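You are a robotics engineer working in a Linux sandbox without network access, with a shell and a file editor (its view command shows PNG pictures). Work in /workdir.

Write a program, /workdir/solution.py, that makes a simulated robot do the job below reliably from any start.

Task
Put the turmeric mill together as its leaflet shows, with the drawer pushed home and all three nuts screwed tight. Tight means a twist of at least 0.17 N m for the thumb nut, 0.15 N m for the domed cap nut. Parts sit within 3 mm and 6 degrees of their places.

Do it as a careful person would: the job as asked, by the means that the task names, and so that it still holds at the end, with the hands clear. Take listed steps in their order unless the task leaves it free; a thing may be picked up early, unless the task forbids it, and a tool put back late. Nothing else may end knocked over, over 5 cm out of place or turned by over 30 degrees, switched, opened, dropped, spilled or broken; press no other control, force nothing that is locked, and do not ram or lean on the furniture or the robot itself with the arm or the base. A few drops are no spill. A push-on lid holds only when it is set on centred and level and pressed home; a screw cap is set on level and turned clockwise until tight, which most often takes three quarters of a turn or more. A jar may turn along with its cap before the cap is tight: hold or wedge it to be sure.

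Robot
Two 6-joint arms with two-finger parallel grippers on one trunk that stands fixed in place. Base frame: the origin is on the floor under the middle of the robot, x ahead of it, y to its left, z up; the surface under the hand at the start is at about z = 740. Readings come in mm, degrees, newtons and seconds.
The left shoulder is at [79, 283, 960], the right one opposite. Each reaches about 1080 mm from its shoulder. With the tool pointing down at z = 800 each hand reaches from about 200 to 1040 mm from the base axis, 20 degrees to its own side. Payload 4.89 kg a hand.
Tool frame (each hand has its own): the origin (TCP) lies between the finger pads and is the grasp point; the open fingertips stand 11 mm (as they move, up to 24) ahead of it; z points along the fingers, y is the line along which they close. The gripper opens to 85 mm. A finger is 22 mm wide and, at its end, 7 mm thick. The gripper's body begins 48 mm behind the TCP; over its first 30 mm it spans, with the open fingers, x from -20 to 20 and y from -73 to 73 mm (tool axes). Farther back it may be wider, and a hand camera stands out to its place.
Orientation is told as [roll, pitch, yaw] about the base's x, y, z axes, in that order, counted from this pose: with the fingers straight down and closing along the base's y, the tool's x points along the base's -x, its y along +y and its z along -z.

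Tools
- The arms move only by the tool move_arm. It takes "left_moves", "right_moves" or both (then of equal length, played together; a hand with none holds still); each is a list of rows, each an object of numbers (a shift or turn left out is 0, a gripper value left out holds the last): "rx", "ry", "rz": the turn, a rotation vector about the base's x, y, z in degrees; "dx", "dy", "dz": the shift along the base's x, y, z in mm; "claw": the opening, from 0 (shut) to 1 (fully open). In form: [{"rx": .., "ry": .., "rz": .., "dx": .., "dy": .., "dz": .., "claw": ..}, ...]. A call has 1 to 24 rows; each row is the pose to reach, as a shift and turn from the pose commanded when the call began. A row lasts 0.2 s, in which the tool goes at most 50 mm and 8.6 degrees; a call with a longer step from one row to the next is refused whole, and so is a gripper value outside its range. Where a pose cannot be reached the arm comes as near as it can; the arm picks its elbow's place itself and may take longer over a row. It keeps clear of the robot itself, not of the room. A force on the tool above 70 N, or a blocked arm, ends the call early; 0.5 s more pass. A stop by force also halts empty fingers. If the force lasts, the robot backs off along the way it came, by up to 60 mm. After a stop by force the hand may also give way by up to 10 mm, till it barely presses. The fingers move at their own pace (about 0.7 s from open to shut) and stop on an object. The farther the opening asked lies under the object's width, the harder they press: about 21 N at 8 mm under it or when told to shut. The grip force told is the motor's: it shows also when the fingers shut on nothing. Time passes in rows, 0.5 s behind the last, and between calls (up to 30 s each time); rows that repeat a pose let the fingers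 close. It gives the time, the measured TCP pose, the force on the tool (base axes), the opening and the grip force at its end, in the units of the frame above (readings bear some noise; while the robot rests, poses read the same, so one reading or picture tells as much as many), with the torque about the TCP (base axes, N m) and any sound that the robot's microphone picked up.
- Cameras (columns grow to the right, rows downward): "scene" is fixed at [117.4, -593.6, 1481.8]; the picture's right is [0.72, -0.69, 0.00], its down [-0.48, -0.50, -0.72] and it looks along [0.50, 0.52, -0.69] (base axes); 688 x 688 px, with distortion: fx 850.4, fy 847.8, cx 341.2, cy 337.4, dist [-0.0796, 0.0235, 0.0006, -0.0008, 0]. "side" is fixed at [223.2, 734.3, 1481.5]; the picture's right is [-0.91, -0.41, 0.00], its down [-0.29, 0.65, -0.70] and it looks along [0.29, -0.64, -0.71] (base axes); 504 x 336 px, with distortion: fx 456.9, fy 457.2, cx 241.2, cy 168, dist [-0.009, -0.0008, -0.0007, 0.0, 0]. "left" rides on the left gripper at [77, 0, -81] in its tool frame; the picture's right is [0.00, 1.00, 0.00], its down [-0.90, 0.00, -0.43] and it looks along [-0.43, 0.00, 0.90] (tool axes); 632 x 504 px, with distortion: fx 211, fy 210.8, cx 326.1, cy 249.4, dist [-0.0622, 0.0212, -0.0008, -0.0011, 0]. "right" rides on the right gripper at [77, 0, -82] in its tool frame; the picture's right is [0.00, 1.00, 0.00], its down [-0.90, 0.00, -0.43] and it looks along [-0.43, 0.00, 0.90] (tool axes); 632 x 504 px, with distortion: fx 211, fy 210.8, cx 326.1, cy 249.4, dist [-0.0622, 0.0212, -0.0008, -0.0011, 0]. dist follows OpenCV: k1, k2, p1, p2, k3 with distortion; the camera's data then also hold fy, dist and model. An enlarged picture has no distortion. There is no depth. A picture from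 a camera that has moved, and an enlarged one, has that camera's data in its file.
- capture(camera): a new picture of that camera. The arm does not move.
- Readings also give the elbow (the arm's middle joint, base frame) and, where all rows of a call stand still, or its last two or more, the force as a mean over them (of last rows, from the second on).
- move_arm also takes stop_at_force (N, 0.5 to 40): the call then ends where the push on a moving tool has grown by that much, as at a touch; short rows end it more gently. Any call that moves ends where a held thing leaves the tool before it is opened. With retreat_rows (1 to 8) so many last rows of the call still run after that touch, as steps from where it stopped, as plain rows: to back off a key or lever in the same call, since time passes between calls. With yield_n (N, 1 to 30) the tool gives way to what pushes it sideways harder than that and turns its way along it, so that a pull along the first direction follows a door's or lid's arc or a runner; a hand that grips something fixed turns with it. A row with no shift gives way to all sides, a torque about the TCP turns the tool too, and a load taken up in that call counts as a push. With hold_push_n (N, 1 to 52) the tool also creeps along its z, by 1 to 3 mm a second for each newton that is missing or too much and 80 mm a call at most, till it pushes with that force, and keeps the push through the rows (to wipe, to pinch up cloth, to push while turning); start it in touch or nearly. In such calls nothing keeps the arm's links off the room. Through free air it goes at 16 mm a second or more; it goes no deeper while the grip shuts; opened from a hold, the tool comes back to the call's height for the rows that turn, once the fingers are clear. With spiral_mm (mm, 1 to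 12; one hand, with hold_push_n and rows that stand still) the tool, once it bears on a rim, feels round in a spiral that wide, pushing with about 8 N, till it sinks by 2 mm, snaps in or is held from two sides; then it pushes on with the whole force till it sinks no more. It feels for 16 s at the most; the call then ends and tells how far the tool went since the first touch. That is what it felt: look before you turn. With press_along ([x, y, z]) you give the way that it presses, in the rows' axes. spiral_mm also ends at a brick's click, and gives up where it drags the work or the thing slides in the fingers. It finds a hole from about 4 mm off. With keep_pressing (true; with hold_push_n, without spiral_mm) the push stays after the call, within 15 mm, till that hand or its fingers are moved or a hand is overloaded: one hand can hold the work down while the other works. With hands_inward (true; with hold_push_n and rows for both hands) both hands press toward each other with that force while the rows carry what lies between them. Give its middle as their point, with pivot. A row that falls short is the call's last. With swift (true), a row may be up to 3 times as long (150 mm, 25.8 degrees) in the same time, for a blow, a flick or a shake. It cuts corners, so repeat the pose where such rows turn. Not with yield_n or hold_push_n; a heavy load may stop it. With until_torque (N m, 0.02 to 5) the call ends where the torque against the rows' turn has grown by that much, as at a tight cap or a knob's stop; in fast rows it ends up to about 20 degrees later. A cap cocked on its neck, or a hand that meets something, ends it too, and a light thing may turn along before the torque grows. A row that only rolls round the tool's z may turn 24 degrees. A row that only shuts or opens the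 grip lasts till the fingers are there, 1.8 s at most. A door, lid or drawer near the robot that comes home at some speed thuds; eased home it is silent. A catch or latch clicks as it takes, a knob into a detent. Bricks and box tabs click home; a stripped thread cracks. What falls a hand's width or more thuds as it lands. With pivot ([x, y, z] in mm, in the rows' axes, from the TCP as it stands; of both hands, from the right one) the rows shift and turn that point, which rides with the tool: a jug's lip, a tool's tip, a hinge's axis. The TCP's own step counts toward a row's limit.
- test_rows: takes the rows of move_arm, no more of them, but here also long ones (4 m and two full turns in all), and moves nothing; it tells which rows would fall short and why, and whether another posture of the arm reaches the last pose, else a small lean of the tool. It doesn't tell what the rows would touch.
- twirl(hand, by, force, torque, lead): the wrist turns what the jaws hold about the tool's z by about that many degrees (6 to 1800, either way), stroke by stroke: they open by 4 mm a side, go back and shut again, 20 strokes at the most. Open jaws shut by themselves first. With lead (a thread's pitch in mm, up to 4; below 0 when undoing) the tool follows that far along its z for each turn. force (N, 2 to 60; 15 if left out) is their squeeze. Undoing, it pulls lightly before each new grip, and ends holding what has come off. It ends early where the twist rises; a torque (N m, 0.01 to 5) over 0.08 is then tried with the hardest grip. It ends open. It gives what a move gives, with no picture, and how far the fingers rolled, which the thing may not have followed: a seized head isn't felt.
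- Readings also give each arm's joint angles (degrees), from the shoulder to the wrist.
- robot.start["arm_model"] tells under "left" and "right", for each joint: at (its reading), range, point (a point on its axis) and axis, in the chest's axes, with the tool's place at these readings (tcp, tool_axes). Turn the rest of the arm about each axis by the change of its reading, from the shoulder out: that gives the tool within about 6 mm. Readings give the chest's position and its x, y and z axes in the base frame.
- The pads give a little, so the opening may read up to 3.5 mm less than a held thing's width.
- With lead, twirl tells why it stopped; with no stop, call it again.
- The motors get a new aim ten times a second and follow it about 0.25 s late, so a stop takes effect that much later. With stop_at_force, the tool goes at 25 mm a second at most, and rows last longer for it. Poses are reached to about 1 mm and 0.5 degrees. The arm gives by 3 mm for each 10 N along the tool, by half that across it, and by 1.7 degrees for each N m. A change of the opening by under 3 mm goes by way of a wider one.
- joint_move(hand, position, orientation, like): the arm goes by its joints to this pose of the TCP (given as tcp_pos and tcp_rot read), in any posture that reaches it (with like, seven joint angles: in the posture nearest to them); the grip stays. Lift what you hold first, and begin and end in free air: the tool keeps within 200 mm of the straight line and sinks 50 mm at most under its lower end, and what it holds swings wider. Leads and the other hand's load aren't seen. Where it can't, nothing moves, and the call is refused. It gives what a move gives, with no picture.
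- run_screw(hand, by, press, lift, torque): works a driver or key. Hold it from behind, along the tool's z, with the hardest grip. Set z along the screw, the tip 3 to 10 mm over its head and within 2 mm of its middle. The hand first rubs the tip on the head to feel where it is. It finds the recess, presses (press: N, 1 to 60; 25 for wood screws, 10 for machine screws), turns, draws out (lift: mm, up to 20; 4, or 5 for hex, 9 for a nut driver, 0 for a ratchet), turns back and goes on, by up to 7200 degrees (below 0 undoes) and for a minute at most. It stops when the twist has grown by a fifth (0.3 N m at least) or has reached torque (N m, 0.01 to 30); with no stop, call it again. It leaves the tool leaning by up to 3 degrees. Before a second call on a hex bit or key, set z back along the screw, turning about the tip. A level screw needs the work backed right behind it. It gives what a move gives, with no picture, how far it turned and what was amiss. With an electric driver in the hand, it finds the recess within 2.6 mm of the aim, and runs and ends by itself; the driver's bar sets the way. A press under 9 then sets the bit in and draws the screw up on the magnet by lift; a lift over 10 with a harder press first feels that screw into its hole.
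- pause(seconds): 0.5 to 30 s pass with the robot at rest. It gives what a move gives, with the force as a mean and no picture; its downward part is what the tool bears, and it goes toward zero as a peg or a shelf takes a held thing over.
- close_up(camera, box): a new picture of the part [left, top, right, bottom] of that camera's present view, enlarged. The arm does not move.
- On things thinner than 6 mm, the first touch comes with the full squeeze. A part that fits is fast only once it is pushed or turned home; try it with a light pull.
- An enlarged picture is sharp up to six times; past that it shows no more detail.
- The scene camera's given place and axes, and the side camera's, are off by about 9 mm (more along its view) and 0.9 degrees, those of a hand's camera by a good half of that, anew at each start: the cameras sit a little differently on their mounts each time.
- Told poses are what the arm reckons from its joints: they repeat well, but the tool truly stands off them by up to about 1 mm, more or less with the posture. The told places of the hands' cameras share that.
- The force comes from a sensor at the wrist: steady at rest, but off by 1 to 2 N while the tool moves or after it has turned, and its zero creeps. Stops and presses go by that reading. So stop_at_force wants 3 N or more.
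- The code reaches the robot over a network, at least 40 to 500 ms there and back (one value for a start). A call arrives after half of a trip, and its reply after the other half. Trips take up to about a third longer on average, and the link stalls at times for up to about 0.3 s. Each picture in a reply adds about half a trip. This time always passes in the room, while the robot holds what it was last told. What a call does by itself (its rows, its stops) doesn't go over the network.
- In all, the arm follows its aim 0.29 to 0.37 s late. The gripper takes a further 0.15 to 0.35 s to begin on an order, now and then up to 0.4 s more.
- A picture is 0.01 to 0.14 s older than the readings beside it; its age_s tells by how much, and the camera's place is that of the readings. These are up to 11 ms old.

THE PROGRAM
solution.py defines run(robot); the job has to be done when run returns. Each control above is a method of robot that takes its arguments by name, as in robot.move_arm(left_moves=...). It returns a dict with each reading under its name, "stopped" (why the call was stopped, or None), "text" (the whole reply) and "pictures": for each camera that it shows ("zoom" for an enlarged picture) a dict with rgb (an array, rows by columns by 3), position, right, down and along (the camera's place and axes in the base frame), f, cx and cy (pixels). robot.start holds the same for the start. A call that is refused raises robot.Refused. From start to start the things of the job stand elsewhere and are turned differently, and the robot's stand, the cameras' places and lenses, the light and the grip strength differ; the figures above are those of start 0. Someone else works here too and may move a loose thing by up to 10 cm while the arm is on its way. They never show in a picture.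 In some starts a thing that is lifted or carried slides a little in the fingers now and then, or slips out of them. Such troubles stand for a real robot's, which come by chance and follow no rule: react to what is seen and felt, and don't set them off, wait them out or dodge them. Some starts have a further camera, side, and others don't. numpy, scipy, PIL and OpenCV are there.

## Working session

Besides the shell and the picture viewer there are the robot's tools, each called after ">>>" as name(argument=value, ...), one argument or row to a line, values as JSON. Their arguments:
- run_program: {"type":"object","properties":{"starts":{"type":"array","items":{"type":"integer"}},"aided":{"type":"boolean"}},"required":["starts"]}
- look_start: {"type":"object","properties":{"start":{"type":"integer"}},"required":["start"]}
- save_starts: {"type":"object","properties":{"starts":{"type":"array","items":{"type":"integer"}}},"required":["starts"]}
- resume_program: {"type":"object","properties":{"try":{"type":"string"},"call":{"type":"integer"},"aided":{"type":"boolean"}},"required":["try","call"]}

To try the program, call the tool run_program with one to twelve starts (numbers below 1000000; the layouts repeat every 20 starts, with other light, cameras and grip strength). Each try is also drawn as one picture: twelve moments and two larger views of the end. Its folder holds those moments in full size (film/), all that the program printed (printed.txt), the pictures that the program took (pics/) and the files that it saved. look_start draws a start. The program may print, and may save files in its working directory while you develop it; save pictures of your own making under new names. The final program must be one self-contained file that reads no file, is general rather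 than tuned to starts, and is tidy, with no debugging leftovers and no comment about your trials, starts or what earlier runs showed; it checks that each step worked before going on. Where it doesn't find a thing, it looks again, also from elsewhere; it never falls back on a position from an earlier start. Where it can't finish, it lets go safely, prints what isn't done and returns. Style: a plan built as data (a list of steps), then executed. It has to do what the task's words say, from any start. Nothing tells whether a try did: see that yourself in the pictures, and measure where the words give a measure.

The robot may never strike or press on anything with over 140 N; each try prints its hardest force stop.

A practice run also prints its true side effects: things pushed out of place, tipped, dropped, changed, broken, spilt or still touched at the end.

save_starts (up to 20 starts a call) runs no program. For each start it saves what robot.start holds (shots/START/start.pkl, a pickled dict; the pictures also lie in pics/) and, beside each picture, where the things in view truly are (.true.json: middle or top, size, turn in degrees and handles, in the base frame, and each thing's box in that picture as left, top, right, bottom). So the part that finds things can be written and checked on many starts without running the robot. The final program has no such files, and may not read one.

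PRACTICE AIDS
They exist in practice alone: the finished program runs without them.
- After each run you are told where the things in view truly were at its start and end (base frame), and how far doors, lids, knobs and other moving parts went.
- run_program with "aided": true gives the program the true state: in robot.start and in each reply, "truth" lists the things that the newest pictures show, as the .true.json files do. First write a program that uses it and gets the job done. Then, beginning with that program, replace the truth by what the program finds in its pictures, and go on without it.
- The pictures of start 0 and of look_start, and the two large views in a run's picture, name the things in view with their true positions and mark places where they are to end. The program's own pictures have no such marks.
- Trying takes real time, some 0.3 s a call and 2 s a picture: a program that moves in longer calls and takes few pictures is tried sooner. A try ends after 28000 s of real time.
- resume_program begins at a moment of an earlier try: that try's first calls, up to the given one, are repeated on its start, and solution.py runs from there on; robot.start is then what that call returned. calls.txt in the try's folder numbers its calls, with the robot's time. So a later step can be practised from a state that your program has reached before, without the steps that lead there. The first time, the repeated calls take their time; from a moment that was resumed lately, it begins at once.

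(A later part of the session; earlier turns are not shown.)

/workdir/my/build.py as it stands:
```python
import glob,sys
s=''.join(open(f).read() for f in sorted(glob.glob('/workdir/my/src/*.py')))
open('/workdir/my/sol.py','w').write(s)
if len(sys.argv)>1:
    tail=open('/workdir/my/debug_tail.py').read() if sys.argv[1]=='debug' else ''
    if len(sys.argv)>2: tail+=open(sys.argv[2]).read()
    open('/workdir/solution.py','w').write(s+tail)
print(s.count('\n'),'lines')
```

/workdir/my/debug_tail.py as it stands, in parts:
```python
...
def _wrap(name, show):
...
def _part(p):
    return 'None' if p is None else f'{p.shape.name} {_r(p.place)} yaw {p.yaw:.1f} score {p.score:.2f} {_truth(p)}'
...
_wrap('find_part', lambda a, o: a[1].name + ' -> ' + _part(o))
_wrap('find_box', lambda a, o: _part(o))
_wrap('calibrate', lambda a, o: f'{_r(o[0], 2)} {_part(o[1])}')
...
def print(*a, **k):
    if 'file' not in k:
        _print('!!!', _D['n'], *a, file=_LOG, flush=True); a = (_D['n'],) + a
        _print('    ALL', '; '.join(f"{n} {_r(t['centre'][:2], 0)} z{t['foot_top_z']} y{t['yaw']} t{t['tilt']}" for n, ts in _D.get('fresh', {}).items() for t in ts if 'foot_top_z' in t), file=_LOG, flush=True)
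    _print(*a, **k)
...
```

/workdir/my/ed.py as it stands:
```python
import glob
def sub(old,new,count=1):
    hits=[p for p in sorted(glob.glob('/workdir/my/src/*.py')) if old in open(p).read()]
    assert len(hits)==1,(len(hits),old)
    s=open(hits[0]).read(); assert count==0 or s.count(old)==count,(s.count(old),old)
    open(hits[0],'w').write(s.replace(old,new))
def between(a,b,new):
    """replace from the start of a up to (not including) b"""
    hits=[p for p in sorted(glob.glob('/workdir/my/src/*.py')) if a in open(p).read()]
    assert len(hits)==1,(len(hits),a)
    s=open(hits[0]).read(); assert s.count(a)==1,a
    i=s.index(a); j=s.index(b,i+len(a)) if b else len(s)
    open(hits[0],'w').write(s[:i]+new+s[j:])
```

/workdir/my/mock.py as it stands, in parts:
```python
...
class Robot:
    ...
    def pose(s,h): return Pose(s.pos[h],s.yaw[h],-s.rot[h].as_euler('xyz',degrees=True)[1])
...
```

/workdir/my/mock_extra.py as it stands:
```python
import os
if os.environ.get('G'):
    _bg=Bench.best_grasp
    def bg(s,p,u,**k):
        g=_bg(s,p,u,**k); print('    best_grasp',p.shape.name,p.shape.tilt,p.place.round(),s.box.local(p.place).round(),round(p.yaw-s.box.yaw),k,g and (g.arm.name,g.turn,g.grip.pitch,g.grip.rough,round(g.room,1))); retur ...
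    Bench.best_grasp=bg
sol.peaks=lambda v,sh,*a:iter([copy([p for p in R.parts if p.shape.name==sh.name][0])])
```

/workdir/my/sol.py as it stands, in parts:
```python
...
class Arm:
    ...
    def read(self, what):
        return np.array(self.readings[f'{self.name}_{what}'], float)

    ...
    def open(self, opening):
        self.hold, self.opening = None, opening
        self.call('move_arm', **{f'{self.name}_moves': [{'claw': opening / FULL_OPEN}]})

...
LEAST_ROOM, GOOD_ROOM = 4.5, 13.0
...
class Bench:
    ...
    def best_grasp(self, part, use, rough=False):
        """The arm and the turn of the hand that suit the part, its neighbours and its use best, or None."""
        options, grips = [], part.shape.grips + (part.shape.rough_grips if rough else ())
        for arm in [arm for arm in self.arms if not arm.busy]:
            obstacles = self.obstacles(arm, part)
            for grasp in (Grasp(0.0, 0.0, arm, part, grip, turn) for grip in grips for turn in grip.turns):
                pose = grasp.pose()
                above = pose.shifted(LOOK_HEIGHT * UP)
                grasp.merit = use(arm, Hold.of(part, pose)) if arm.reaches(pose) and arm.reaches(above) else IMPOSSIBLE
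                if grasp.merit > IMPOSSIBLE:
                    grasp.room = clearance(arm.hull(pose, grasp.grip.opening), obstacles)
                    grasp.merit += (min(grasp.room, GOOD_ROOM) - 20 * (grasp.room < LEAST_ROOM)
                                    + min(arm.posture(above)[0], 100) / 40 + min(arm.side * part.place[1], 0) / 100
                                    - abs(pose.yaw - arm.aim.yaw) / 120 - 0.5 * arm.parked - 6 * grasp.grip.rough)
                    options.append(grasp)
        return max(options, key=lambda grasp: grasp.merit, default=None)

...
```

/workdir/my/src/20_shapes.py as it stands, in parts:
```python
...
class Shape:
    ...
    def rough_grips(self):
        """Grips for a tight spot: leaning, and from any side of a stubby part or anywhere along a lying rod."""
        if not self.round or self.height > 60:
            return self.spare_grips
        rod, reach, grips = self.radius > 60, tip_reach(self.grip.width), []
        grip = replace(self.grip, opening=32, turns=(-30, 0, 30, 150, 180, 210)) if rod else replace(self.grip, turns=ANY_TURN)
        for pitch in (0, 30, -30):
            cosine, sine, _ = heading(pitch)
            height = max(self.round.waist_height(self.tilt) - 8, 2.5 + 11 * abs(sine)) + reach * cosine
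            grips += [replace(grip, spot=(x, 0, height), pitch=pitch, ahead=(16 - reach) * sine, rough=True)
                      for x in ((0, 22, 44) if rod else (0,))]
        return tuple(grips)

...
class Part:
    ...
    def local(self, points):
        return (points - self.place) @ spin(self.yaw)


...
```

```bash
cd /workdir/my; cat >> mock_extra.py <<'E'
if os.environ.get('C'):
    _ma=Robot.move_arm
    def ma(s,**k):
        r=_ma(s,**k); a,b=map(int,os.environ['C'].split(','))
        if a<=s.n<=b:
            h='left' if 'left_moves' in k else 'right'; p=s.pose(h)
            print('   call',s.n,h,'<'.join(f.name for f in traceback.extract_stack()[-3:-8:-1]),s.box.local(p.place).round(),round(p.yaw-s.box.yaw),round(p.pitch),s.w[h])
        return r
    Robot.move_arm=ma
E
export DROP='thumb nut,cap nut,burr shaft,ring burr,collar'; for a in "3 186,196" "1 405,414" "7 90,97" "0 124,131"; do set -- $a; echo "== $1"; C=$2 G=1 python3 mock.py $1 | grep -B1 -A1 '  call' | grep -v '^--' | tail -12 | cut -c1-170; done
```

```text
== 3
   call 186 right move<travel<more_views<search<find_lost [ 90. -95. 300.] 103 0 85.0
   call 188 right move<travel<inspect<search<find_lost [129.  34. 120.] 58 0 85.0
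    best_grasp thumb nut 90 [ 614. -191.  740.] [ 92. -34.   0.] 134 {} ('right', 180, np.float64(30.0), False, 0.2)
    best_grasp thumb nut 90 [ 614. -191.  740.] [ 92. -34.   0.] 134 {'rough': True} ('right', 0, 0.0, False, 0.2)
   call 190 right move<travel<pick<fetch<tighten [129.  34. 179.] 58 0 85.0
   call 191 right move<travel<pick<fetch<tighten [ 85. -27. 104.] -46 30 40.0
   call 193 right move<pick<fetch<tighten<attempt [ 85. -27. 104.] -46 30 40.0
   call 194 right move<pick<fetch<tighten<attempt [ 85. -27.  29.] -46 30 40.0
   call 195 right shut<pick<fetch<tighten<attempt [ 85. -27.  29.] -46 30 23.3
    best_grasp thumb nut 0.0 [ 630. -229.  740.] [125. -10.   0.] 179 {} ('right', 350, 0.0, False, 20.6)
   call 196 right move<travel<set_down<tip_over<fetch [143. -10.  45.] -1 -60 23.3
    best_grasp thumb nut 0.0 [ 550. -337.  740.] [249. -64.   0.] 82 {} ('right', 290, 0.0, False, 30.0)
== 1
Could not screw the cap nut tight: the cap nut has slipped out of the fingers.
   call 405 right move<travel<more_views<search<find_lost [105. -36. 300.] 94 0 85.0
   call 407 right move<travel<inspect<search<find_lost [  16. -137.  120.] -41 0 85.0
    best_grasp cap nut 165 [519. -73. 740.] [-39. -90.   0.] 263 {} ('right', 180, np.float64(25.0), False, 0.8)
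    best_grasp cap nut 165 [519. -73. 740.] [-39. -90.   0.] 263 {'rough': True} ('right', 180, np.float64(25.0), False, 0.8)
   call 409 right move<travel<pick<fetch<tighten [  16. -137.  252.] -41 0 85.0
   call 410 right move<travel<pick<fetch<tighten [-40. -97. 104.] 83 25 40.0
   call 412 right move<pick<fetch<tighten<fasten_crank [-40. -97. 104.] 83 25 40.0
   call 413 right move<pick<fetch<tighten<fasten_crank [-40. -97.  29.] 83 25 40.0
   call 414 right shut<pick<fetch<tighten<fasten_crank [-40. -97.  29.] 83 25 23.3
    best_grasp cap nut 90 [470. -78. 740.] [ -30. -138.    0.] 398 {} ('right', 180, np.float64(30.0), False, 0.3)
== 7
Could not stand the burr shaft in it: the burr shaft has slipped out of the fingers.
   call 90 left move<travel<inspect<search<find_lost [ 15. -28. 121.] 98 0 85.0
    best_grasp burr shaft 95.3 [432.  27. 740.] [  29. -107.    0.] 27 {} ('left', 180, np.float64(31.766666666666666), False, 0.1)
    best_grasp burr shaft 95.3 [432.  27. 740.] [  29. -107.    0.] 27 {'rough': True} ('left', 0, 0.0, False, 0.2)
   call 92 left move<travel<pick<fetch<fit [ 15. -28. 129.] 98 0 85.0
   call 93 left move<travel<pick<fetch<fit [  32. -106.  104.] 207 32 40.0
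   call 95 left move<pick<fetch<fit<attempt [  32. -106.  104.] 207 32 40.0
   call 96 left move<pick<fetch<fit<attempt [  32. -106.   29.] 207 32 40.0
   call 97 left shut<pick<fetch<fit<attempt [  32. -106.   29.] 207 32 11.5
    best_grasp burr shaft 0.0 [410.   1. 740.] [  58. -126.    0.] 117 {} ('left', 90, 0.0, False, 23.4)
== 0
    best_grasp burr shaft 95.3 [783. 127. 740.] [-169.  196.    0.] 112 {'rough': True} ('left', 0, 0.0, False, 0.8)
   call 124 left move<travel<pick<fetch<fit [-193.  156.  268.] 8 22 40.0
   call 125 left move<travel<pick<fetch<fit [-170.  199.  104.] -68 32 40.0
   call 127 left move<pick<fetch<fit<attempt [-170.  199.  104.] -68 32 40.0
   call 128 left move<pick<fetch<fit<attempt [-170.  199.   29.] -68 32 40.0
   call 129 left shut<pick<fetch<fit<attempt [-170.  199.   29.] -68 32 11.5
    best_grasp burr shaft 0.0 [770. 163. 740.] [-203.  179.    0.] 22 {} ('left', 270, 0.0, False, 27.7)
   call 130 left move<travel<set_down<tip_over<fetch [-193.  186.  268.] 56 -12 11.5
   call 131 left move<travel<set_down<tip_over<fetch [-220.  172.  152.] 202 -64 11.5
    best_grasp burr shaft 0.0 [770. 163. 740.] [-203.  179.    0.] 382 {} ('left', 170, 0.0, False, 30.0)
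```

```bash
cd /workdir/my; python3 - <<'E'
from ed import *
sub("for pitch in (0, 30, -30):","for pitch in (0, 12, -12, 30, -30):")
E
python3 build.py; export DROP='thumb nut,cap nut,burr shaft,ring burr,collar'; python3 mock.py 3 | tail -1 | cut -c1-300 & python3 mock.py 1 | tail -1 | cut -c1-300; wait
python3 - <<'E'
s=open('/workdir/my/debug_tail.py').read()
s=s.replace("_wrap('find_box',","_wrap('find_resting', lambda a, o: f'view {a[0].number} {a[1].name} -> tilt {o and o.shape.tilt} ' + _part(o))\n_wrap('find_box',")
open('/workdir/my/debug_tail.py','w').write(s)
E
python3 build.py debug; cp -r src src_run019
```

```text
1899 lines
   clock 993 calls 503 picks 24 cpu 17 {'hand-table': (np.float64(2.7), 396), 'stand the burr|hand-burr shaft': (2.6, 125), 'screw the firs|hand-box': (0.2, 194), 'screw the firs|hand-drawer': (2.3, 194), 'screw the firs|hand-ring burr': (0.2, 194), 'screw the firs|hand-burr shaft': (0.7, 194), 'scr
   clock 983 calls 497 picks 23 cpu 19 {'set the ring b|hand-box': (3.8, 89), 'screw the firs|hand-hopper': (3.5, 258), 'screw the seco|hand-hopper': (3.5, 329), 'put the crank |hand-collar': (3.7, 395), 'screw the cap |hand-box': (0.8, 414), 'screw the cap |hand-drawer': (2.7, 414), 'screw the cap 
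1899 lines
```

```bash
cd /workdir/my; python3 - <<'E'
from ed import *
sub("(min(grasp.room, GOOD_ROOM) - 20 * (grasp.room < LEAST_ROOM)\n","(min(grasp.room, GOOD_ROOM) - (grasp.room < LEAST_ROOM) * (65 - 10 * grasp.room)\n")
E
python3 build.py; export DROP='thumb nut,cap nut,burr shaft,ring burr,collar'; G=1 python3 mock.py 3 | grep -E "thumb nut 90|clock" | cut -c1-300 & G=1 python3 mock.py 1 | grep -E "cap nut 165|clock" | cut -c1-400; wait; python3 build.py debug; rm -r src_run019; cp -r src src_run019
```

```text
1899 lines
   drop thumb nut 90 [ 614. -191.  740.] 31
    best_grasp thumb nut 90 [ 614. -191.  740.] [ 92. -34.   0.] 134 {} ('right', 180, np.float64(30.0), False, 0.2)
    best_grasp thumb nut 90 [ 614. -191.  740.] [ 92. -34.   0.] 134 {'rough': True} ('right', 230, -30, True, 1.9)
    best_grasp thumb nut 90 [ 610. -229.  740.] [130. -30.   0.] 134 {} ('right', 180, np.float64(30.0), False, 0.4)
    best_grasp thumb nut 90 [ 610. -229.  740.] [130. -30.   0.] 179 {} ('right', 180, np.float64(30.0), False, 0.3)
    best_grasp thumb nut 90 [ 610. -229.  740.] [130. -30.   0.] 89 {} ('right', 180, np.float64(30.0), False, 0.9)
    best_grasp thumb nut 90 [ 630. -229.  740.] [125. -10.   0.] 134 {} ('right', 180, np.float64(30.0), False, 0.3)
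    best_grasp thumb nut 90 [ 630. -229.  740.] [125. -10.   0.] 179 {} ('right', 180, np.float64(30.0), False, 0.2)
    best_grasp thumb nut 90 [ 630. -229.  740.] [125. -10.   0.] 89 {} ('right', 180, np.float64(30.0), False, 0.8)
    best_grasp thumb nut 90 [ 590. -229.  740.] [134. -49.   0.] 134 {} ('right', 180, np.float64(30.0), False, 0.4)
    best_grasp thumb nut 90 [ 590. -229.  740.] [134. -49.   0.] 179 {} ('right', 180, np.float64(30.0), False, 0.3)
    best_grasp thumb nut 90 [ 590. -229.  740.] [134. -49.   0.] 89 {} ('right', 180, np.float64(30.0), False, 0.3)
    best_grasp thumb nut 90 [ 610. -249.  740.] [149. -25.   0.] 134 {} ('right', 180, np.float64(30.0), False, 0.4)
    best_grasp thumb nut 90 [ 610. -249.  740.] [149. -25.   0.] 179 {} ('right', 180, np.float64(30.0), False, 0.1)
    best_grasp thumb nut 90 [ 610. -249.  740.] [149. -25.   0.] 89 {} None
    best_grasp thumb nut 90 [ 610. -249.  740.] [149. -25.   0.] 44 {} ('right', 180, np.float64(30.0), False, 30.0)
    best_grasp thumb nut 90 [ 610. -249.  740.] [149. -25.   0.] 404 {} ('right', 180, np.float64(30.0), False, 30.0)
   clock 1035 calls 521 picks 25 cpu 19 {'hand-table': (np.float64(2.7), 414), 'stand the burr|hand-burr shaft': (2.6, 125), 'screw the firs|hand-box': (1.7, 196), 'screw the firs|hand-hopper': (3.5, 275), 'screw the seco|hand-hopper': (3.5, 344), 'put the crank |hand-collar': (3.5, 454)}
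   drop cap nut 165 [519. -73. 740.] 169
    best_grasp cap nut 165 [519. -73. 740.] [-39. -90.   0.] 263 {} ('right', 180, np.float64(25.0), False, 0.8)
    best_grasp cap nut 165 [519. -73. 740.] [-39. -90.   0.] 263 {'rough': True} ('right', 180, np.float64(25.0), False, 0.8)
   clock 983 calls 497 picks 23 cpu 22 {'set the ring b|hand-box': (3.8, 89), 'screw the firs|hand-hopper': (3.5, 258), 'screw the seco|hand-hopper': (3.5, 329), 'put the crank |hand-collar': (3.7, 395), 'screw the cap |hand-box': (0.8, 414), 'screw the cap |hand-drawer': (2.7, 414), 'screw the cap |hand-hopper': (3.5, 416), 'screw the cap |held-box': (3.7, 415)}
1899 lines
```

>>> run_program(
  starts=[20,22,26,27,28,32,34,35,36,38,39,25],
  aided=true,
)

```text
start 20: the program ran to its end; ended at 1254 s after 538 calls; force stops 0; side effects: none; picture: runs/019_start20/film.png
truly, at the start (base frame, mm): mill box middle [568.0, -17.0, 787.0], turned -97.0 degrees; mill drawer middle [603.0, 161.0, 761.0], turned -9.0 degrees; ring burr middle [437.0, 213.0, 755.0], turned 56.0 degrees; burr shaft middle [729.0, 121.0, 803.0], turned -95.0 degrees; mill hopper middle [541.0, -196.0, 766.0], turned -96.0 degrees; hopper lid middle [547.0, 312.0, 753.0], turned 160.0 degrees; grind collar middle [708.0, 204.0, 746.0], turned -127.0 degrees; mill crank middle [701.0, -150.0, 758.0], turned 114.0 degrees; thumb nut middle [357.0, -22.0, 748.0], turned 46.0 degrees; thumb nut middle [415.0, -140.0, 748.0], turned 44.0 degrees; domed cap nut middle [446.0, 17.0, 750.0], turned -54.0 degrees; mill leaflet middle [874.0, -99.0, 873.0], turned -92.0 degrees; day turntable middle [590.0, -425.0, 767.0], turned -90.0 degrees; bearing ring middle [725.0, -515.0, 746.0],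 turned -90.0 degrees
truly, at the end (base frame, mm): mill box middle [568.0, -17.0, 787.0], turned -97.0 degrees; mill drawer middle [537.0, -13.0, 773.0], turned -97.0 degrees; ring burr middle [568.0, -17.0, 815.0], turned 49.0 degrees; burr shaft middle [569.0, -17.0, 863.0], turned -4.0 degrees; mill hopper middle [569.0, -17.0, 844.0], turned 83.0 degrees; hopper lid middle [569.0, -17.0, 876.0], turned 150.0 degrees; grind collar middle [569.0, -17.0, 896.0], turned -133.0 degrees; mill crank middle [564.0, -55.0, 922.0], turned -97.0 degrees; thumb nut middle [617.0, -79.0, 830.0], turned 160.0 degrees; thumb nut middle [519.0, 45.0, 830.0], turned 60.0 degrees; domed cap nut middle [569.0, -17.0, 924.0], turned 135.0 degrees; day turntable middle [590.0, -425.0, 767.0], turned -90.0 degrees; carousel foot middle [590.0, -640.0, 815.0], turned -90.0 degrees; bearing ring middle [725.0, -515.0, 746.0], turned -90.0 degrees; column sleeve middle [722.0, -592.0, 764.0], turned -90.0 degrees; ginger shot bottle middle [615.0, -768.0, 782.0], turned -99.0 degrees
72 Could not stand the burr shaft in it: the burr shaft has slipped out of the fingers.
102 Could not set the hopper on its studs: the hopper has slid in the fingers.
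131 Could not screw the first thumb nut tight: the thumb nut has slipped out of the fingers.
144 Could not screw the first thumb nut tight: the thumb nut has slipped out of the fingers.
413 Could not put the crank on: the crank has slipped out of the fingers.
538 The mill is put together.

start 22: the program ran to its end; ended at 1753 s after 914 calls; force stops 0; side effects: none; picture: runs/019_start22/film.png
truly, at the start (base frame, mm): mill box middle [649.0, -73.0, 787.0], turned -92.0 degrees; mill drawer middle [523.0, 80.0, 761.0], turned -103.0 degrees; ring burr middle [790.0, -34.0, 755.0], turned 120.0 degrees; burr shaft middle [730.0, 87.0, 803.0], turned -88.0 degrees; mill hopper middle [708.0, -275.0, 766.0], turned -93.0 degrees; hopper lid middle [552.0, 232.0, 753.0], turned -168.0 degrees; grind collar middle [802.0, 109.0, 746.0], turned -23.0 degrees; mill crank middle [831.0, -215.0, 758.0], turned -113.0 degrees; thumb nut middle [495.0, -290.0, 748.0], turned -5.0 degrees; thumb nut middle [561.0, -223.0, 748.0], turned -71.0 degrees; domed cap nut middle [510.0, -115.0, 750.0], turned -145.0 degrees; day turntable middle [690.0, -475.0, 767.0], turned -90.0 degrees
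truly, at the end (base frame, mm): mill box middle [649.0, -73.0, 787.0], turned -92.0 degrees; mill drawer middle [617.0, -72.0, 773.0], turned -92.0 degrees; ring burr middle [650.0, -73.0, 815.0], turned 118.0 degrees; burr shaft middle [650.0, -73.0, 863.0], turned -90.0 degrees; mill hopper middle [649.0, -73.0, 844.0], turned -92.0 degrees; hopper lid middle [650.0, -73.0, 876.0], turned -171.0 degrees; grind collar middle [649.0, -73.0, 896.0], turned -26.0 degrees; mill crank middle [786.0, -163.0, 752.0], turned -86.0 degrees; thumb nut middle [703.0, -131.0, 830.0], turned -161.0 degrees; thumb nut middle [595.0, -15.0, 830.0], turned -72.0 degrees; domed cap nut middle [510.0, -173.0, 750.0], turned -145.0 degrees; day turntable middle [690.0, -475.0, 767.0], turned -90.0 degrees; carousel foot middle [690.0, -690.0, 815.0], turned -90.0 degrees
31 Could not slide the drawer in: the cap nut has slipped out of the fingers.
49 Could not slide the drawer in: the drawer caught on the box.
308 Could not put the crank on: the crank has slipped out of the fingers.
331 Could not put the crank on: the crank has slipped out of the fingers.
357 Could not put the crank on: the crank has slipped out of the fingers.
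464 Could not put the crank on: the crank could not be taken.
571 Could not put the crank on: the crank could not be taken.
698 Could not put the crank on: the crank could not be taken.
810 Could not put the crank on: the crank could not be taken.
911 Could not put the crank on: the crank could not be taken.
914 Not done: put the crank on; screw the cap nut tight; point the crank as the leaflet shows.

start 26: the program ran to its end; ended at 944 s after 409 calls; force stops 0; side effects: none; picture: runs/019_start26/film.png
truly, at the start (base frame, mm): mill box middle [631.0, -24.0, 787.0], turned -83.0 degrees; mill drawer middle [532.0, 115.0, 761.0], turned -88.0 degrees; ring burr middle [515.0, 218.0, 755.0], turned 79.0 degrees; burr shaft middle [751.0, 137.0, 803.0], turned -80.0 degrees; mill hopper middle [592.0, -217.0, 766.0], turned -76.0 degrees; hopper lid middle [557.0, 323.0, 753.0], turned 87.0 degrees; grind collar middle [769.0, -6.0, 746.0], turned 151.0 degrees; mill crank middle [731.0, -191.0, 758.0], turned -106.0 degrees; thumb nut middle [413.0, -176.0, 748.0], turned 156.0 degrees; thumb nut middle [471.0, -33.0, 748.0], turned 36.0 degrees; domed cap nut middle [395.0, -283.0, 750.0], turned -134.0 degrees; day turntable middle [640.0, -425.0, 767.0], turned -90.0 degrees; bearing ring middle [775.0, -515.0, 746.0], turned -90.0 degrees; column sleeve middle [772.0, -592.0, 764.0], turned -90.0 degrees; carousel foot middle [640.0, -640.0, 815.0], turned -90.0 degrees; carousel leaflet middle [939.0, -640.0, 873.0], turned -90.0 degrees
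truly, at the end (base frame, mm): mill box middle [631.0, -25.0, 787.0], turned -83.0 degrees; mill drawer middle [600.0, -28.0, 773.0], turned -83.0 degrees; ring burr middle [631.0, -24.0, 815.0], turned 86.0 degrees; burr shaft middle [630.0, -25.0, 863.0], turned -175.0 degrees; mill hopper middle [631.0, -24.0, 844.0], turned -83.0 degrees; hopper lid middle [631.0, -25.0, 876.0], turned 92.0 degrees; grind collar middle [630.0, -25.0, 896.0], turned 155.0 degrees; mill crank middle [634.0, -63.0, 922.0], turned -85.0 degrees; thumb nut middle [693.0, -74.0, 830.0], turned -13.0 degrees; thumb nut middle [569.0, 24.0, 830.0], turned 46.0 degrees; domed cap nut middle [630.0, -25.0, 924.0], turned 65.0 degrees; day turntable middle [640.0, -425.0, 767.0], turned -90.0 degrees; carousel foot middle [640.0, -640.0, 815.0], turned -90.0 degrees; bearing ring middle [775.0, -515.0, 746.0], turned -90.0 degrees; column sleeve middle [772.0, -592.0, 764.0], turned -90.0 degrees
41 Could not slide the drawer in: the drawer has slid in the fingers.
409 The mill is put together.

start 27: the program ran to its end; ended at 954 s after 391 calls; force stops 0; side effects: none; picture: runs/019_start27/film.png
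truly, at the start (base frame, mm): mill box middle [543.0, 41.0, 787.0], turned -98.0 degrees; mill drawer middle [581.0, 227.0, 761.0], turned 15.0 degrees; ring burr middle [474.0, 250.0, 755.0], turned 53.0 degrees; burr shaft middle [665.0, 34.0, 803.0], turned -92.0 degrees; mill hopper middle [589.0, -161.0, 766.0], turned -77.0 degrees; hopper lid middle [591.0, 367.0, 753.0], turned -128.0 degrees; grind collar middle [332.0, 173.0, 746.0], turned -152.0 degrees; mill crank middle [700.0, 240.0, 758.0], turned 117.0 degrees; thumb nut middle [715.0, -233.0, 748.0], turned -28.0 degrees; thumb nut middle [702.0, -46.0, 748.0], turned -106.0 degrees; domed cap nut middle [477.0, -205.0, 750.0], turned 78.0 degrees; day turntable middle [590.0, -375.0, 767.0], turned -90.0 degrees
truly, at the end (base frame, mm): mill box middle [543.0, 41.0, 787.0], turned -98.0 degrees; mill drawer middle [512.0, 45.0, 773.0], turned -98.0 degrees; ring burr middle [542.0, 40.0, 815.0], turned 60.0 degrees; burr shaft middle [543.0, 41.0, 863.0], turned 78.0 degrees; mill hopper middle [543.0, 41.0, 844.0], turned -98.0 degrees; hopper lid middle [543.0, 41.0, 876.0], turned -122.0 degrees; grind collar middle [543.0, 41.0, 896.0], turned -145.0 degrees; mill crank middle [537.0, 3.0, 922.0], turned -99.0 degrees; thumb nut middle [496.0, 104.0, 830.0], turned -31.0 degrees; thumb nut middle [590.0, -23.0, 830.0], turned 90.0 degrees; domed cap nut middle [543.0, 41.0, 924.0], turned -123.0 degrees; day turntable middle [590.0, -375.0, 767.0], turned -90.0 degrees; carousel foot middle [590.0, -590.0, 815.0], turned -90.0 degrees; column sleeve middle [722.0, -542.0, 764.0], turned -90.0 degrees; ginger shot bottle middle [615.0, -718.0, 782.0], turned -99.0 degrees; bearing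 ring middle [725.0, -465.0, 746.0], turned -90.0 degrees
391 The mill is put together.

start 28: the program ran to its end; ended at 846 s after 404 calls; force stops 0; side effects: none; picture: runs/019_start28/film.png
truly, at the start (base frame, mm): mill box middle [654.0, 14.0, 787.0], turned -90.0 degrees; mill drawer middle [463.0, 13.0, 761.0], turned -66.0 degrees; ring burr middle [661.0, 195.0, 755.0], turned -168.0 degrees; burr shaft middle [788.0, 93.0, 803.0], turned -95.0 degrees; mill hopper middle [653.0, -159.0, 766.0], turned -90.0 degrees; hopper lid middle [778.0, 376.0, 753.0], turned 42.0 degrees; grind collar middle [584.0, 366.0, 746.0], turned 114.0 degrees; mill crank middle [798.0, -31.0, 758.0], turned 110.0 degrees; thumb nut middle [787.0, -149.0, 748.0], turned 49.0 degrees; thumb nut middle [517.0, -123.0, 748.0], turned 85.0 degrees; domed cap nut middle [523.0, -200.0, 750.0], turned -7.0 degrees; day turntable middle [690.0, -375.0, 767.0], turned -90.0 degrees
truly, at the end (base frame, mm): mill box middle [654.0, 14.0, 787.0], turned -90.0 degrees; mill drawer middle [622.0, 13.0, 773.0], turned -90.0 degrees; ring burr middle [654.0, 13.0, 815.0], turned -168.0 degrees; burr shaft middle [653.0, 14.0, 863.0], turned -154.0 degrees; mill hopper middle [654.0, 14.0, 844.0], turned -90.0 degrees; hopper lid middle [653.0, 14.0, 876.0], turned 37.0 degrees; grind collar middle [653.0, 14.0, 896.0], turned 114.0 degrees; mill crank middle [652.0, -25.0, 922.0], turned -91.0 degrees; thumb nut middle [597.0, 69.0, 830.0], turned 53.0 degrees; thumb nut middle [710.0, -42.0, 830.0], turned -91.0 degrees; domed cap nut middle [653.0, 14.0, 924.0], turned -114.0 degrees; day turntable middle [690.0, -375.0, 767.0], turned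 -90.0 degrees; carousel foot middle [690.0, -590.0, 815.0], turned -90.0 degrees; ginger shot bottle middle [715.0, -718.0, 782.0], turned -99.0 degrees
404 The mill is put together.

start 32: the program ran to its end; ended at 958 s after 417 calls; force stops 0; side effects: none; picture: runs/019_start32/film.png
truly, at the start (base frame, mm): mill box middle [631.0, -42.0, 787.0], turned -90.0 degrees; mill drawer middle [610.0, 131.0, 761.0], turned -84.0 degrees; ring burr middle [628.0, 227.0, 755.0], turned 112.0 degrees; burr shaft middle [745.0, 4.0, 803.0], turned -113.0 degrees; mill hopper middle [619.0, -230.0, 766.0], turned -94.0 degrees; hopper lid middle [755.0, 305.0, 753.0], turned 66.0 degrees; grind collar middle [724.0, 97.0, 746.0], turned 22.0 degrees; mill crank middle [770.0, -106.0, 758.0], turned -64.0 degrees; thumb nut middle [417.0, -94.0, 748.0], turned 3.0 degrees; thumb nut middle [477.0, 30.0, 748.0], turned 63.0 degrees; domed cap nut middle [410.0, 43.0, 750.0], turned -87.0 degrees; day turntable middle [640.0, -425.0, 767.0], turned -90.0 degrees
truly, at the end (base frame, mm): mill box middle [630.0, -42.0, 787.0], turned -90.0 degrees; mill drawer middle [599.0, -42.0, 773.0], turned -90.0 degrees; ring burr middle [631.0, -43.0, 815.0], turned 111.0 degrees; burr shaft middle [631.0, -42.0, 863.0], turned 137.0 degrees; mill hopper middle [630.0, -42.0, 844.0], turned -91.0 degrees; hopper lid middle [631.0, -42.0, 876.0], turned 69.0 degrees; grind collar middle [632.0, -42.0, 896.0], turned 20.0 degrees; mill crank middle [631.0, -80.0, 922.0], turned -92.0 degrees; thumb nut middle [575.0, 14.0, 830.0], turned 0.0 degrees; thumb nut middle [686.0, -99.0, 830.0], turned -90.0 degrees; domed cap nut middle [631.0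, -42.0, 924.0], turned -121.0 degrees; day turntable middle [640.0, -425.0, 767.0], turned -90.0 degrees; carousel foot middle [640.0, -640.0, 815.0], turned -90.0 degrees; bearing ring middle [775.0, -515.0, 746.0], turned -90.0 degrees; column sleeve middle [772.0, -592.0, 764.0], turned -90.0 degrees
417 The mill is put together.

start 34: the program ran to its end; ended at 898 s after 386 calls; force stops 0; side effects: none; picture: runs/019_start34/film.png
truly, at the start (base frame, mm): mill box middle [507.0, 39.0, 787.0], turned -85.0 degrees; mill drawer middle [562.0, 329.0, 761.0], turned 105.0 degrees; ring burr middle [531.0, 174.0, 755.0], turned -19.0 degrees; burr shaft middle [708.0, 246.0, 803.0], turned -56.0 degrees; mill hopper middle [682.0, -89.0, 766.0], turned -96.0 degrees; hopper lid middle [747.0, 355.0, 753.0], turned 120.0 degrees; grind collar middle [822.0, 172.0, 746.0], turned 80.0 degrees; mill crank middle [814.0, -67.0, 758.0], turned 104.0 degrees; thumb nut middle [852.0, -168.0, 748.0], turned 127.0 degrees; thumb nut middle [752.0, 80.0, 748.0], turned 122.0 degrees; domed cap nut middle [642.0, 36.0, 750.0], turned 131.0 degrees; day turntable middle [690.0, -325.0, 767.0], turned -90.0 degrees
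truly, at the end (base frame, mm): mill box middle [507.0, 38.0, 787.0], turned -85.0 degrees; mill drawer middle [475.0, 35.0, 773.0], turned -85.0 degrees; ring burr middle [506.0, 38.0, 815.0], turned -14.0 degrees; burr shaft middle [506.0, 38.0, 863.0], turned 112.0 degrees; mill hopper middle [507.0, 39.0, 844.0], turned -85.0 degrees; hopper lid middle [507.0, 38.0, 876.0], turned 125.0 degrees; grind collar middle [507.0, 38.0, 896.0], turned 86.0 degrees; mill crank middle [508.0, 0.0, 922.0], turned -87.0 degrees; thumb nut middle [446.0, 89.0, 830.0], turned 123.0 degrees; thumb nut middle [567.0, -13.0, 830.0], turned -48.0 degrees; domed cap nut middle [506.0, 38.0, 924.0], turned 101.0 degrees; carousel foot middle [690.0, -540.0, 815.0], turned -90.0 degrees; day turntable middle [690.0, -325.0, 767.0], turned -90.0 degrees; ginger shot bottle middle [715.0, -668.0, 782.0], turned -99.0 degrees
386 The mill is put together.

start 35: the program ran to its end; ended at 881 s after 410 calls; force stops 0; side effects: none; picture: runs/019_start35/film.png
truly, at the start (base frame, mm): mill box middle [619.0, -29.0, 787.0], turned 178.0 degrees; mill drawer middle [681.0, 165.0, 761.0], turned -65.0 degrees; ring burr middle [586.0, 317.0, 755.0], turned -75.0 degrees; burr shaft middle [787.0, 126.0, 803.0], turned -65.0 degrees; mill hopper middle [658.0, -218.0, 766.0], turned -95.0 degrees; hopper lid middle [518.0, 188.0, 753.0], turned -36.0 degrees; grind collar middle [799.0, 15.0, 746.0], turned -94.0 degrees; mill crank middle [817.0, -82.0, 758.0], turned -78.0 degrees; thumb nut middle [739.0, -77.0, 748.0], turned 43.0 degrees; thumb nut middle [792.0, -247.0, 748.0], turned 145.0 degrees; domed cap nut middle [467.0, -95.0, 750.0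], turned 51.0 degrees; day turntable middle [690.0, -425.0, 767.0], turned -90.0 degrees; bearing ring middle [825.0, -515.0, 746.0], turned -90.0 degrees; column sleeve middle [822.0, -592.0, 764.0], turned -90.0 degrees; carousel foot middle [690.0, -640.0, 815.0], turned -90.0 degrees
truly, at the end (base frame, mm): mill box middle [618.0, -29.0, 787.0], turned 178.0 degrees; mill drawer middle [619.0, 2.0, 773.0], turned 178.0 degrees; ring burr middle [619.0, -29.0, 815.0], turned -78.0 degrees; burr shaft middle [618.0, -30.0, 863.0], turned -14.0 degrees; mill hopper middle [619.0, -29.0, 844.0], turned 178.0 degrees; hopper lid middle [618.0, -29.0, 876.0], turned -38.0 degrees; grind collar middle [618.0, -29.0, 896.0], turned -97.0 degrees; mill crank middle [580.0, -28.0, 922.0], turned 178.0 degrees; thumb nut middle [676.0, 24.0, 830.0], turned 103.0 degrees; thumb nut middle [560.0, -83.0, 830.0], turned -145.0 degrees; domed cap nut middle [618.0, -30.0, 924.0], turned 83.0 degrees; day turntable middle [690.0, -425.0, 767.0], turned -90.0 degrees; carousel foot middle [690.0, -640.0, 815.0], turned -90.0 degrees
410 The mill is put together.

start 36: the program ran to its end; ended at 919 s after 407 calls; force stops 0; side effects: none; picture: runs/019_start36/film.png
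truly, at the start (base frame, mm): mill box middle [619.0, 119.0, 787.0], turned -101.0 degrees; mill drawer middle [518.0, 280.0, 761.0], turned 87.0 degrees; ring burr middle [716.0, 282.0, 755.0], turned 18.0 degrees; burr shaft middle [748.0, 202.0, 803.0], turned -75.0 degrees; mill hopper middle [606.0, -97.0, 766.0], turned -115.0 degrees; hopper lid middle [720.0, 417.0, 753.0], turned 53.0 degrees; grind collar middle [419.0, 162.0, 746.0], turned -64.0 degrees; mill crank middle [751.0, -84.0, 758.0], turned -85.0 degrees; thumb nut middle [444.0, 52.0, 748.0], turned 97.0 degrees; thumb nut middle [418.0, 6.0, 748.0], turned 8.0 degrees; domed cap nut middle [469.0, -253.0, 750.0], turned -9.0 degrees; day turntable middle [640.0, -325.0, 767.0], turned -90.0 degrees
truly, at the end (base frame, mm): mill box middle [619.0, 119.0, 787.0], turned -102.0 degrees; mill drawer middle [588.0, 125.0, 773.0], turned -102.0 degrees; ring burr middle [619.0, 119.0, 815.0], turned 21.0 degrees; burr shaft middle [618.0, 118.0, 863.0], turned -164.0 degrees; mill hopper middle [619.0, 119.0, 844.0], turned -101.0 degrees; hopper lid middle [619.0, 118.0, 876.0], turned 56.0 degrees; grind collar middle [619.0, 118.0, 896.0], turned -62.0 degrees; mill crank middle [610.0, 79.0, 921.0], turned -102.0 degrees; thumb nut middle [662.0, 53.0, 830.0], turned -68.0 degrees; thumb nut middle [575.0, 185.0, 830.0], turned 41.0 degrees; domed cap nut middle [618.0, 117.0, 924.0], turned -125.0 degrees; carousel foot middle [640.0, -540.0, 815.0], turned -90.0 degrees; day turntable middle [640.0, -325.0, 767.0], turned -90.0 degrees; ginger shot bottle middle [665.0, -668.0, 782.0], turned -99.0 degrees; column sleeve middle [772.0, -492.0, 764.0], turned -90.0 degrees; turmeric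 shot bottle middle [665.0, -736.0, 782.0], turned -88.0 degrees
407 The mill is put together.

start 38: the program ran to its end; ended at 953 s after 412 calls; force stops 0; side effects: none; picture: runs/019_start38/film.png
truly, at the start (base frame, mm): mill box middle [668.0, -58.0, 787.0], turned -92.0 degrees; mill drawer middle [497.0, -171.0, 761.0], turned 37.0 degrees; ring burr middle [557.0, 178.0, 755.0], turned 35.0 degrees; burr shaft middle [814.0, -52.0, 803.0], turned -75.0 degrees; mill hopper middle [679.0, -266.0, 766.0], turned -74.0 degrees; hopper lid middle [723.0, 225.0, 753.0], turned -122.0 degrees; grind collar middle [534.0, 13.0, 746.0], turned -134.0 degrees; mill crank middle [797.0, -264.0, 758.0], turned -92.0 degrees; thumb nut middle [848.0, -264.0, 748.0], turned -16.0 degrees; thumb nut middle [530.0, -59.0, 748.0], turned 76.0 degrees; domed cap nut middle [474.0, -298.0, 750.0], turned -2.0 degrees; day turntable middle [690.0, -475.0, 767.0], turned -90.0 degrees
truly, at the end (base frame, mm): mill box middle [668.0, -58.0, 787.0], turned -92.0 degrees; mill drawer middle [636.0, -57.0, 773.0], turned -92.0 degrees; ring burr middle [668.0, -58.0, 815.0], turned 33.0 degrees; burr shaft middle [668.0, -58.0, 863.0], turned 39.0 degrees; mill hopper middle [668.0, -58.0, 844.0], turned -92.0 degrees; hopper lid middle [668.0, -58.0, 876.0], turned -124.0 degrees; grind collar middle [667.0, -58.0, 896.0], turned -137.0 degrees; mill crank middle [665.0, -96.0, 922.0], turned -94.0 degrees; thumb nut middle [722.0, -116.0, 830.0], turned 159.0 degrees; thumb nut middle [614.0, 0.0, 830.0], turned 87.0 degrees; domed cap nut middle [668.0, -58.0, 924.0], turned 34.0 degrees; day turntable middle [690.0, -475.0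, 767.0], turned -90.0 degrees; carousel foot middle [690.0, -690.0, 815.0], turned -90.0 degrees
412 The mill is put together.

start 39: the program ran to its end; ended at 1036 s after 446 calls; force stops 0; side effects: none; picture: runs/019_start39/film.png
truly, at the start (base frame, mm): mill box middle [682.0, -16.0, 787.0], turned -87.0 degrees; mill drawer middle [869.0, 235.0, 761.0], turned 20.0 degrees; ring burr middle [577.0, 130.0, 755.0], turned 18.0 degrees; burr shaft middle [753.0, 110.0, 803.0], turned -118.0 degrees; mill hopper middle [689.0, -267.0, 766.0], turned -105.0 degrees; hopper lid middle [640.0, 276.0, 753.0], turned -107.0 degrees; grind collar middle [435.0, 146.0, 746.0], turned -148.0 degrees; mill crank middle [831.0, -251.0, 758.0], turned -93.0 degrees; thumb nut middle [770.0, -146.0, 748.0], turned 166.0 degrees; thumb nut middle [529.0, -254.0, 748.0], turned 140.0 degrees; domed cap nut middle [460.0, -170.0, 750.0], turned -19.0 degrees; day turntable middle [690.0, -475.0, 767.0], turned -90.0 degrees; bearing ring middle [825.0, -565.0, 746.0], turned -90.0 degrees; compress cloth middle [872.0, 575.0, 749.0], its own corners [[762.0, 719.0, 741.0], [956.0, 717.0, 744.0], [968.0, 447.0, 741.0], [769.0, 439.0, 741.0]], 45% lying open
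truly, at the end (base frame, mm): mill box middle [682.0, -16.0, 787.0], turned -88.0 degrees; mill drawer middle [650.0, -17.0, 773.0], turned -88.0 degrees; ring burr middle [681.0, -16.0, 815.0], turned 20.0 degrees; burr shaft middle [682.0, -16.0, 863.0], turned -51.0 degrees; mill hopper middle [682.0, -16.0, 844.0], turned -88.0 degrees; hopper lid middle [682.0, -16.0, 876.0], turned -105.0 degrees; grind collar middle [682.0, -16.0, 896.0], turned -146.0 degrees; mill crank middle [682.0, -55.0, 922.0], turned -90.0 degrees; thumb nut middle [623.0, 38.0, 830.0], turned 56.0 degrees; thumb nut middle [740.0, -70.0, 830.0], turned -70.0 degrees; domed cap nut middle [682.0, -17.0, 924.0], turned -44.0 degrees; day turntable middle [690.0, -475.0, 767.0], turned -90.0 degrees; carousel foot middle [690.0, -690.0, 815.0], turned -90.0 degrees
80 Could not set the hopper on its studs: the hopper has slid in the fingers.
115 Could not screw the first thumb nut tight: the thumb nut has slipped out of the fingers.
446 The mill is put together.

start 25: the program ran to its end; ended at 970 s after 439 calls; force stops 0; side effects: none; picture: runs/019_start25/film.png
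truly, at the start (base frame, mm): mill box middle [643.0, 107.0, 787.0], turned -86.0 degrees; mill drawer middle [424.0, 183.0, 761.0], turned 29.0 degrees; ring burr middle [649.0, 447.0, 755.0], turned -37.0 degrees; burr shaft middle [784.0, 241.0, 803.0], turned -60.0 degrees; mill hopper middle [697.0, -92.0, 766.0], turned -73.0 degrees; hopper lid middle [553.0, 272.0, 753.0], turned -115.0 degrees; grind collar middle [757.0, 361.0, 746.0], turned -43.0 degrees; mill crank middle [448.0, 32.0, 758.0], turned 88.0 degrees; thumb nut middle [818.0, 59.0, 748.0], turned -134.0 degrees; thumb nut middle [527.0, -208.0, 748.0], turned -178.0 degrees; domed cap nut middle [816.0, -94.0, 750.0], turned 4.0 degrees; day turntable middle [690.0, -325.0, 767.0], turned -90.0 degrees
truly, at the end (base frame, mm): mill box middle [643.0, 107.0, 787.0], turned -87.0 degrees; mill drawer middle [611.0, 105.0, 773.0], turned -87.0 degrees; ring burr middle [643.0, 106.0, 815.0], turned -34.0 degrees; burr shaft middle [642.0, 106.0, 863.0], turned 13.0 degrees; mill hopper middle [642.0, 106.0, 844.0], turned -87.0 degrees; hopper lid middle [643.0, 105.0, 876.0], turned -113.0 degrees; grind collar middle [642.0, 105.0, 896.0], turned -41.0 degrees; mill crank middle [645.0, 68.0, 922.0], turned -86.0 degrees; thumb nut middle [702.0, 54.0, 830.0], turned 74.0 degrees; thumb nut middle [584.0, 159.0, 830.0], turned -142.0 degrees; domed cap nut middle [642.0, 106.0, 924.0], turned -125.0 degrees; carousel foot middle [690.0, -540.0, 815.0], turned -90.0 degrees; day turntable middle [690.0, -325.0, 767.0], turned -90.0 degrees; ginger shot bottle middle [715.0, -668.0, 782.0], turned -99.0 degrees
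30 Could not slide the drawer in: the crank has slipped out of the fingers.
42 Could not slide the drawer in: the crank has slipped out of the fingers.
86 Could not stand the burr shaft in it: the burr shaft has slipped out of the fingers.
439 The mill is put together.
```

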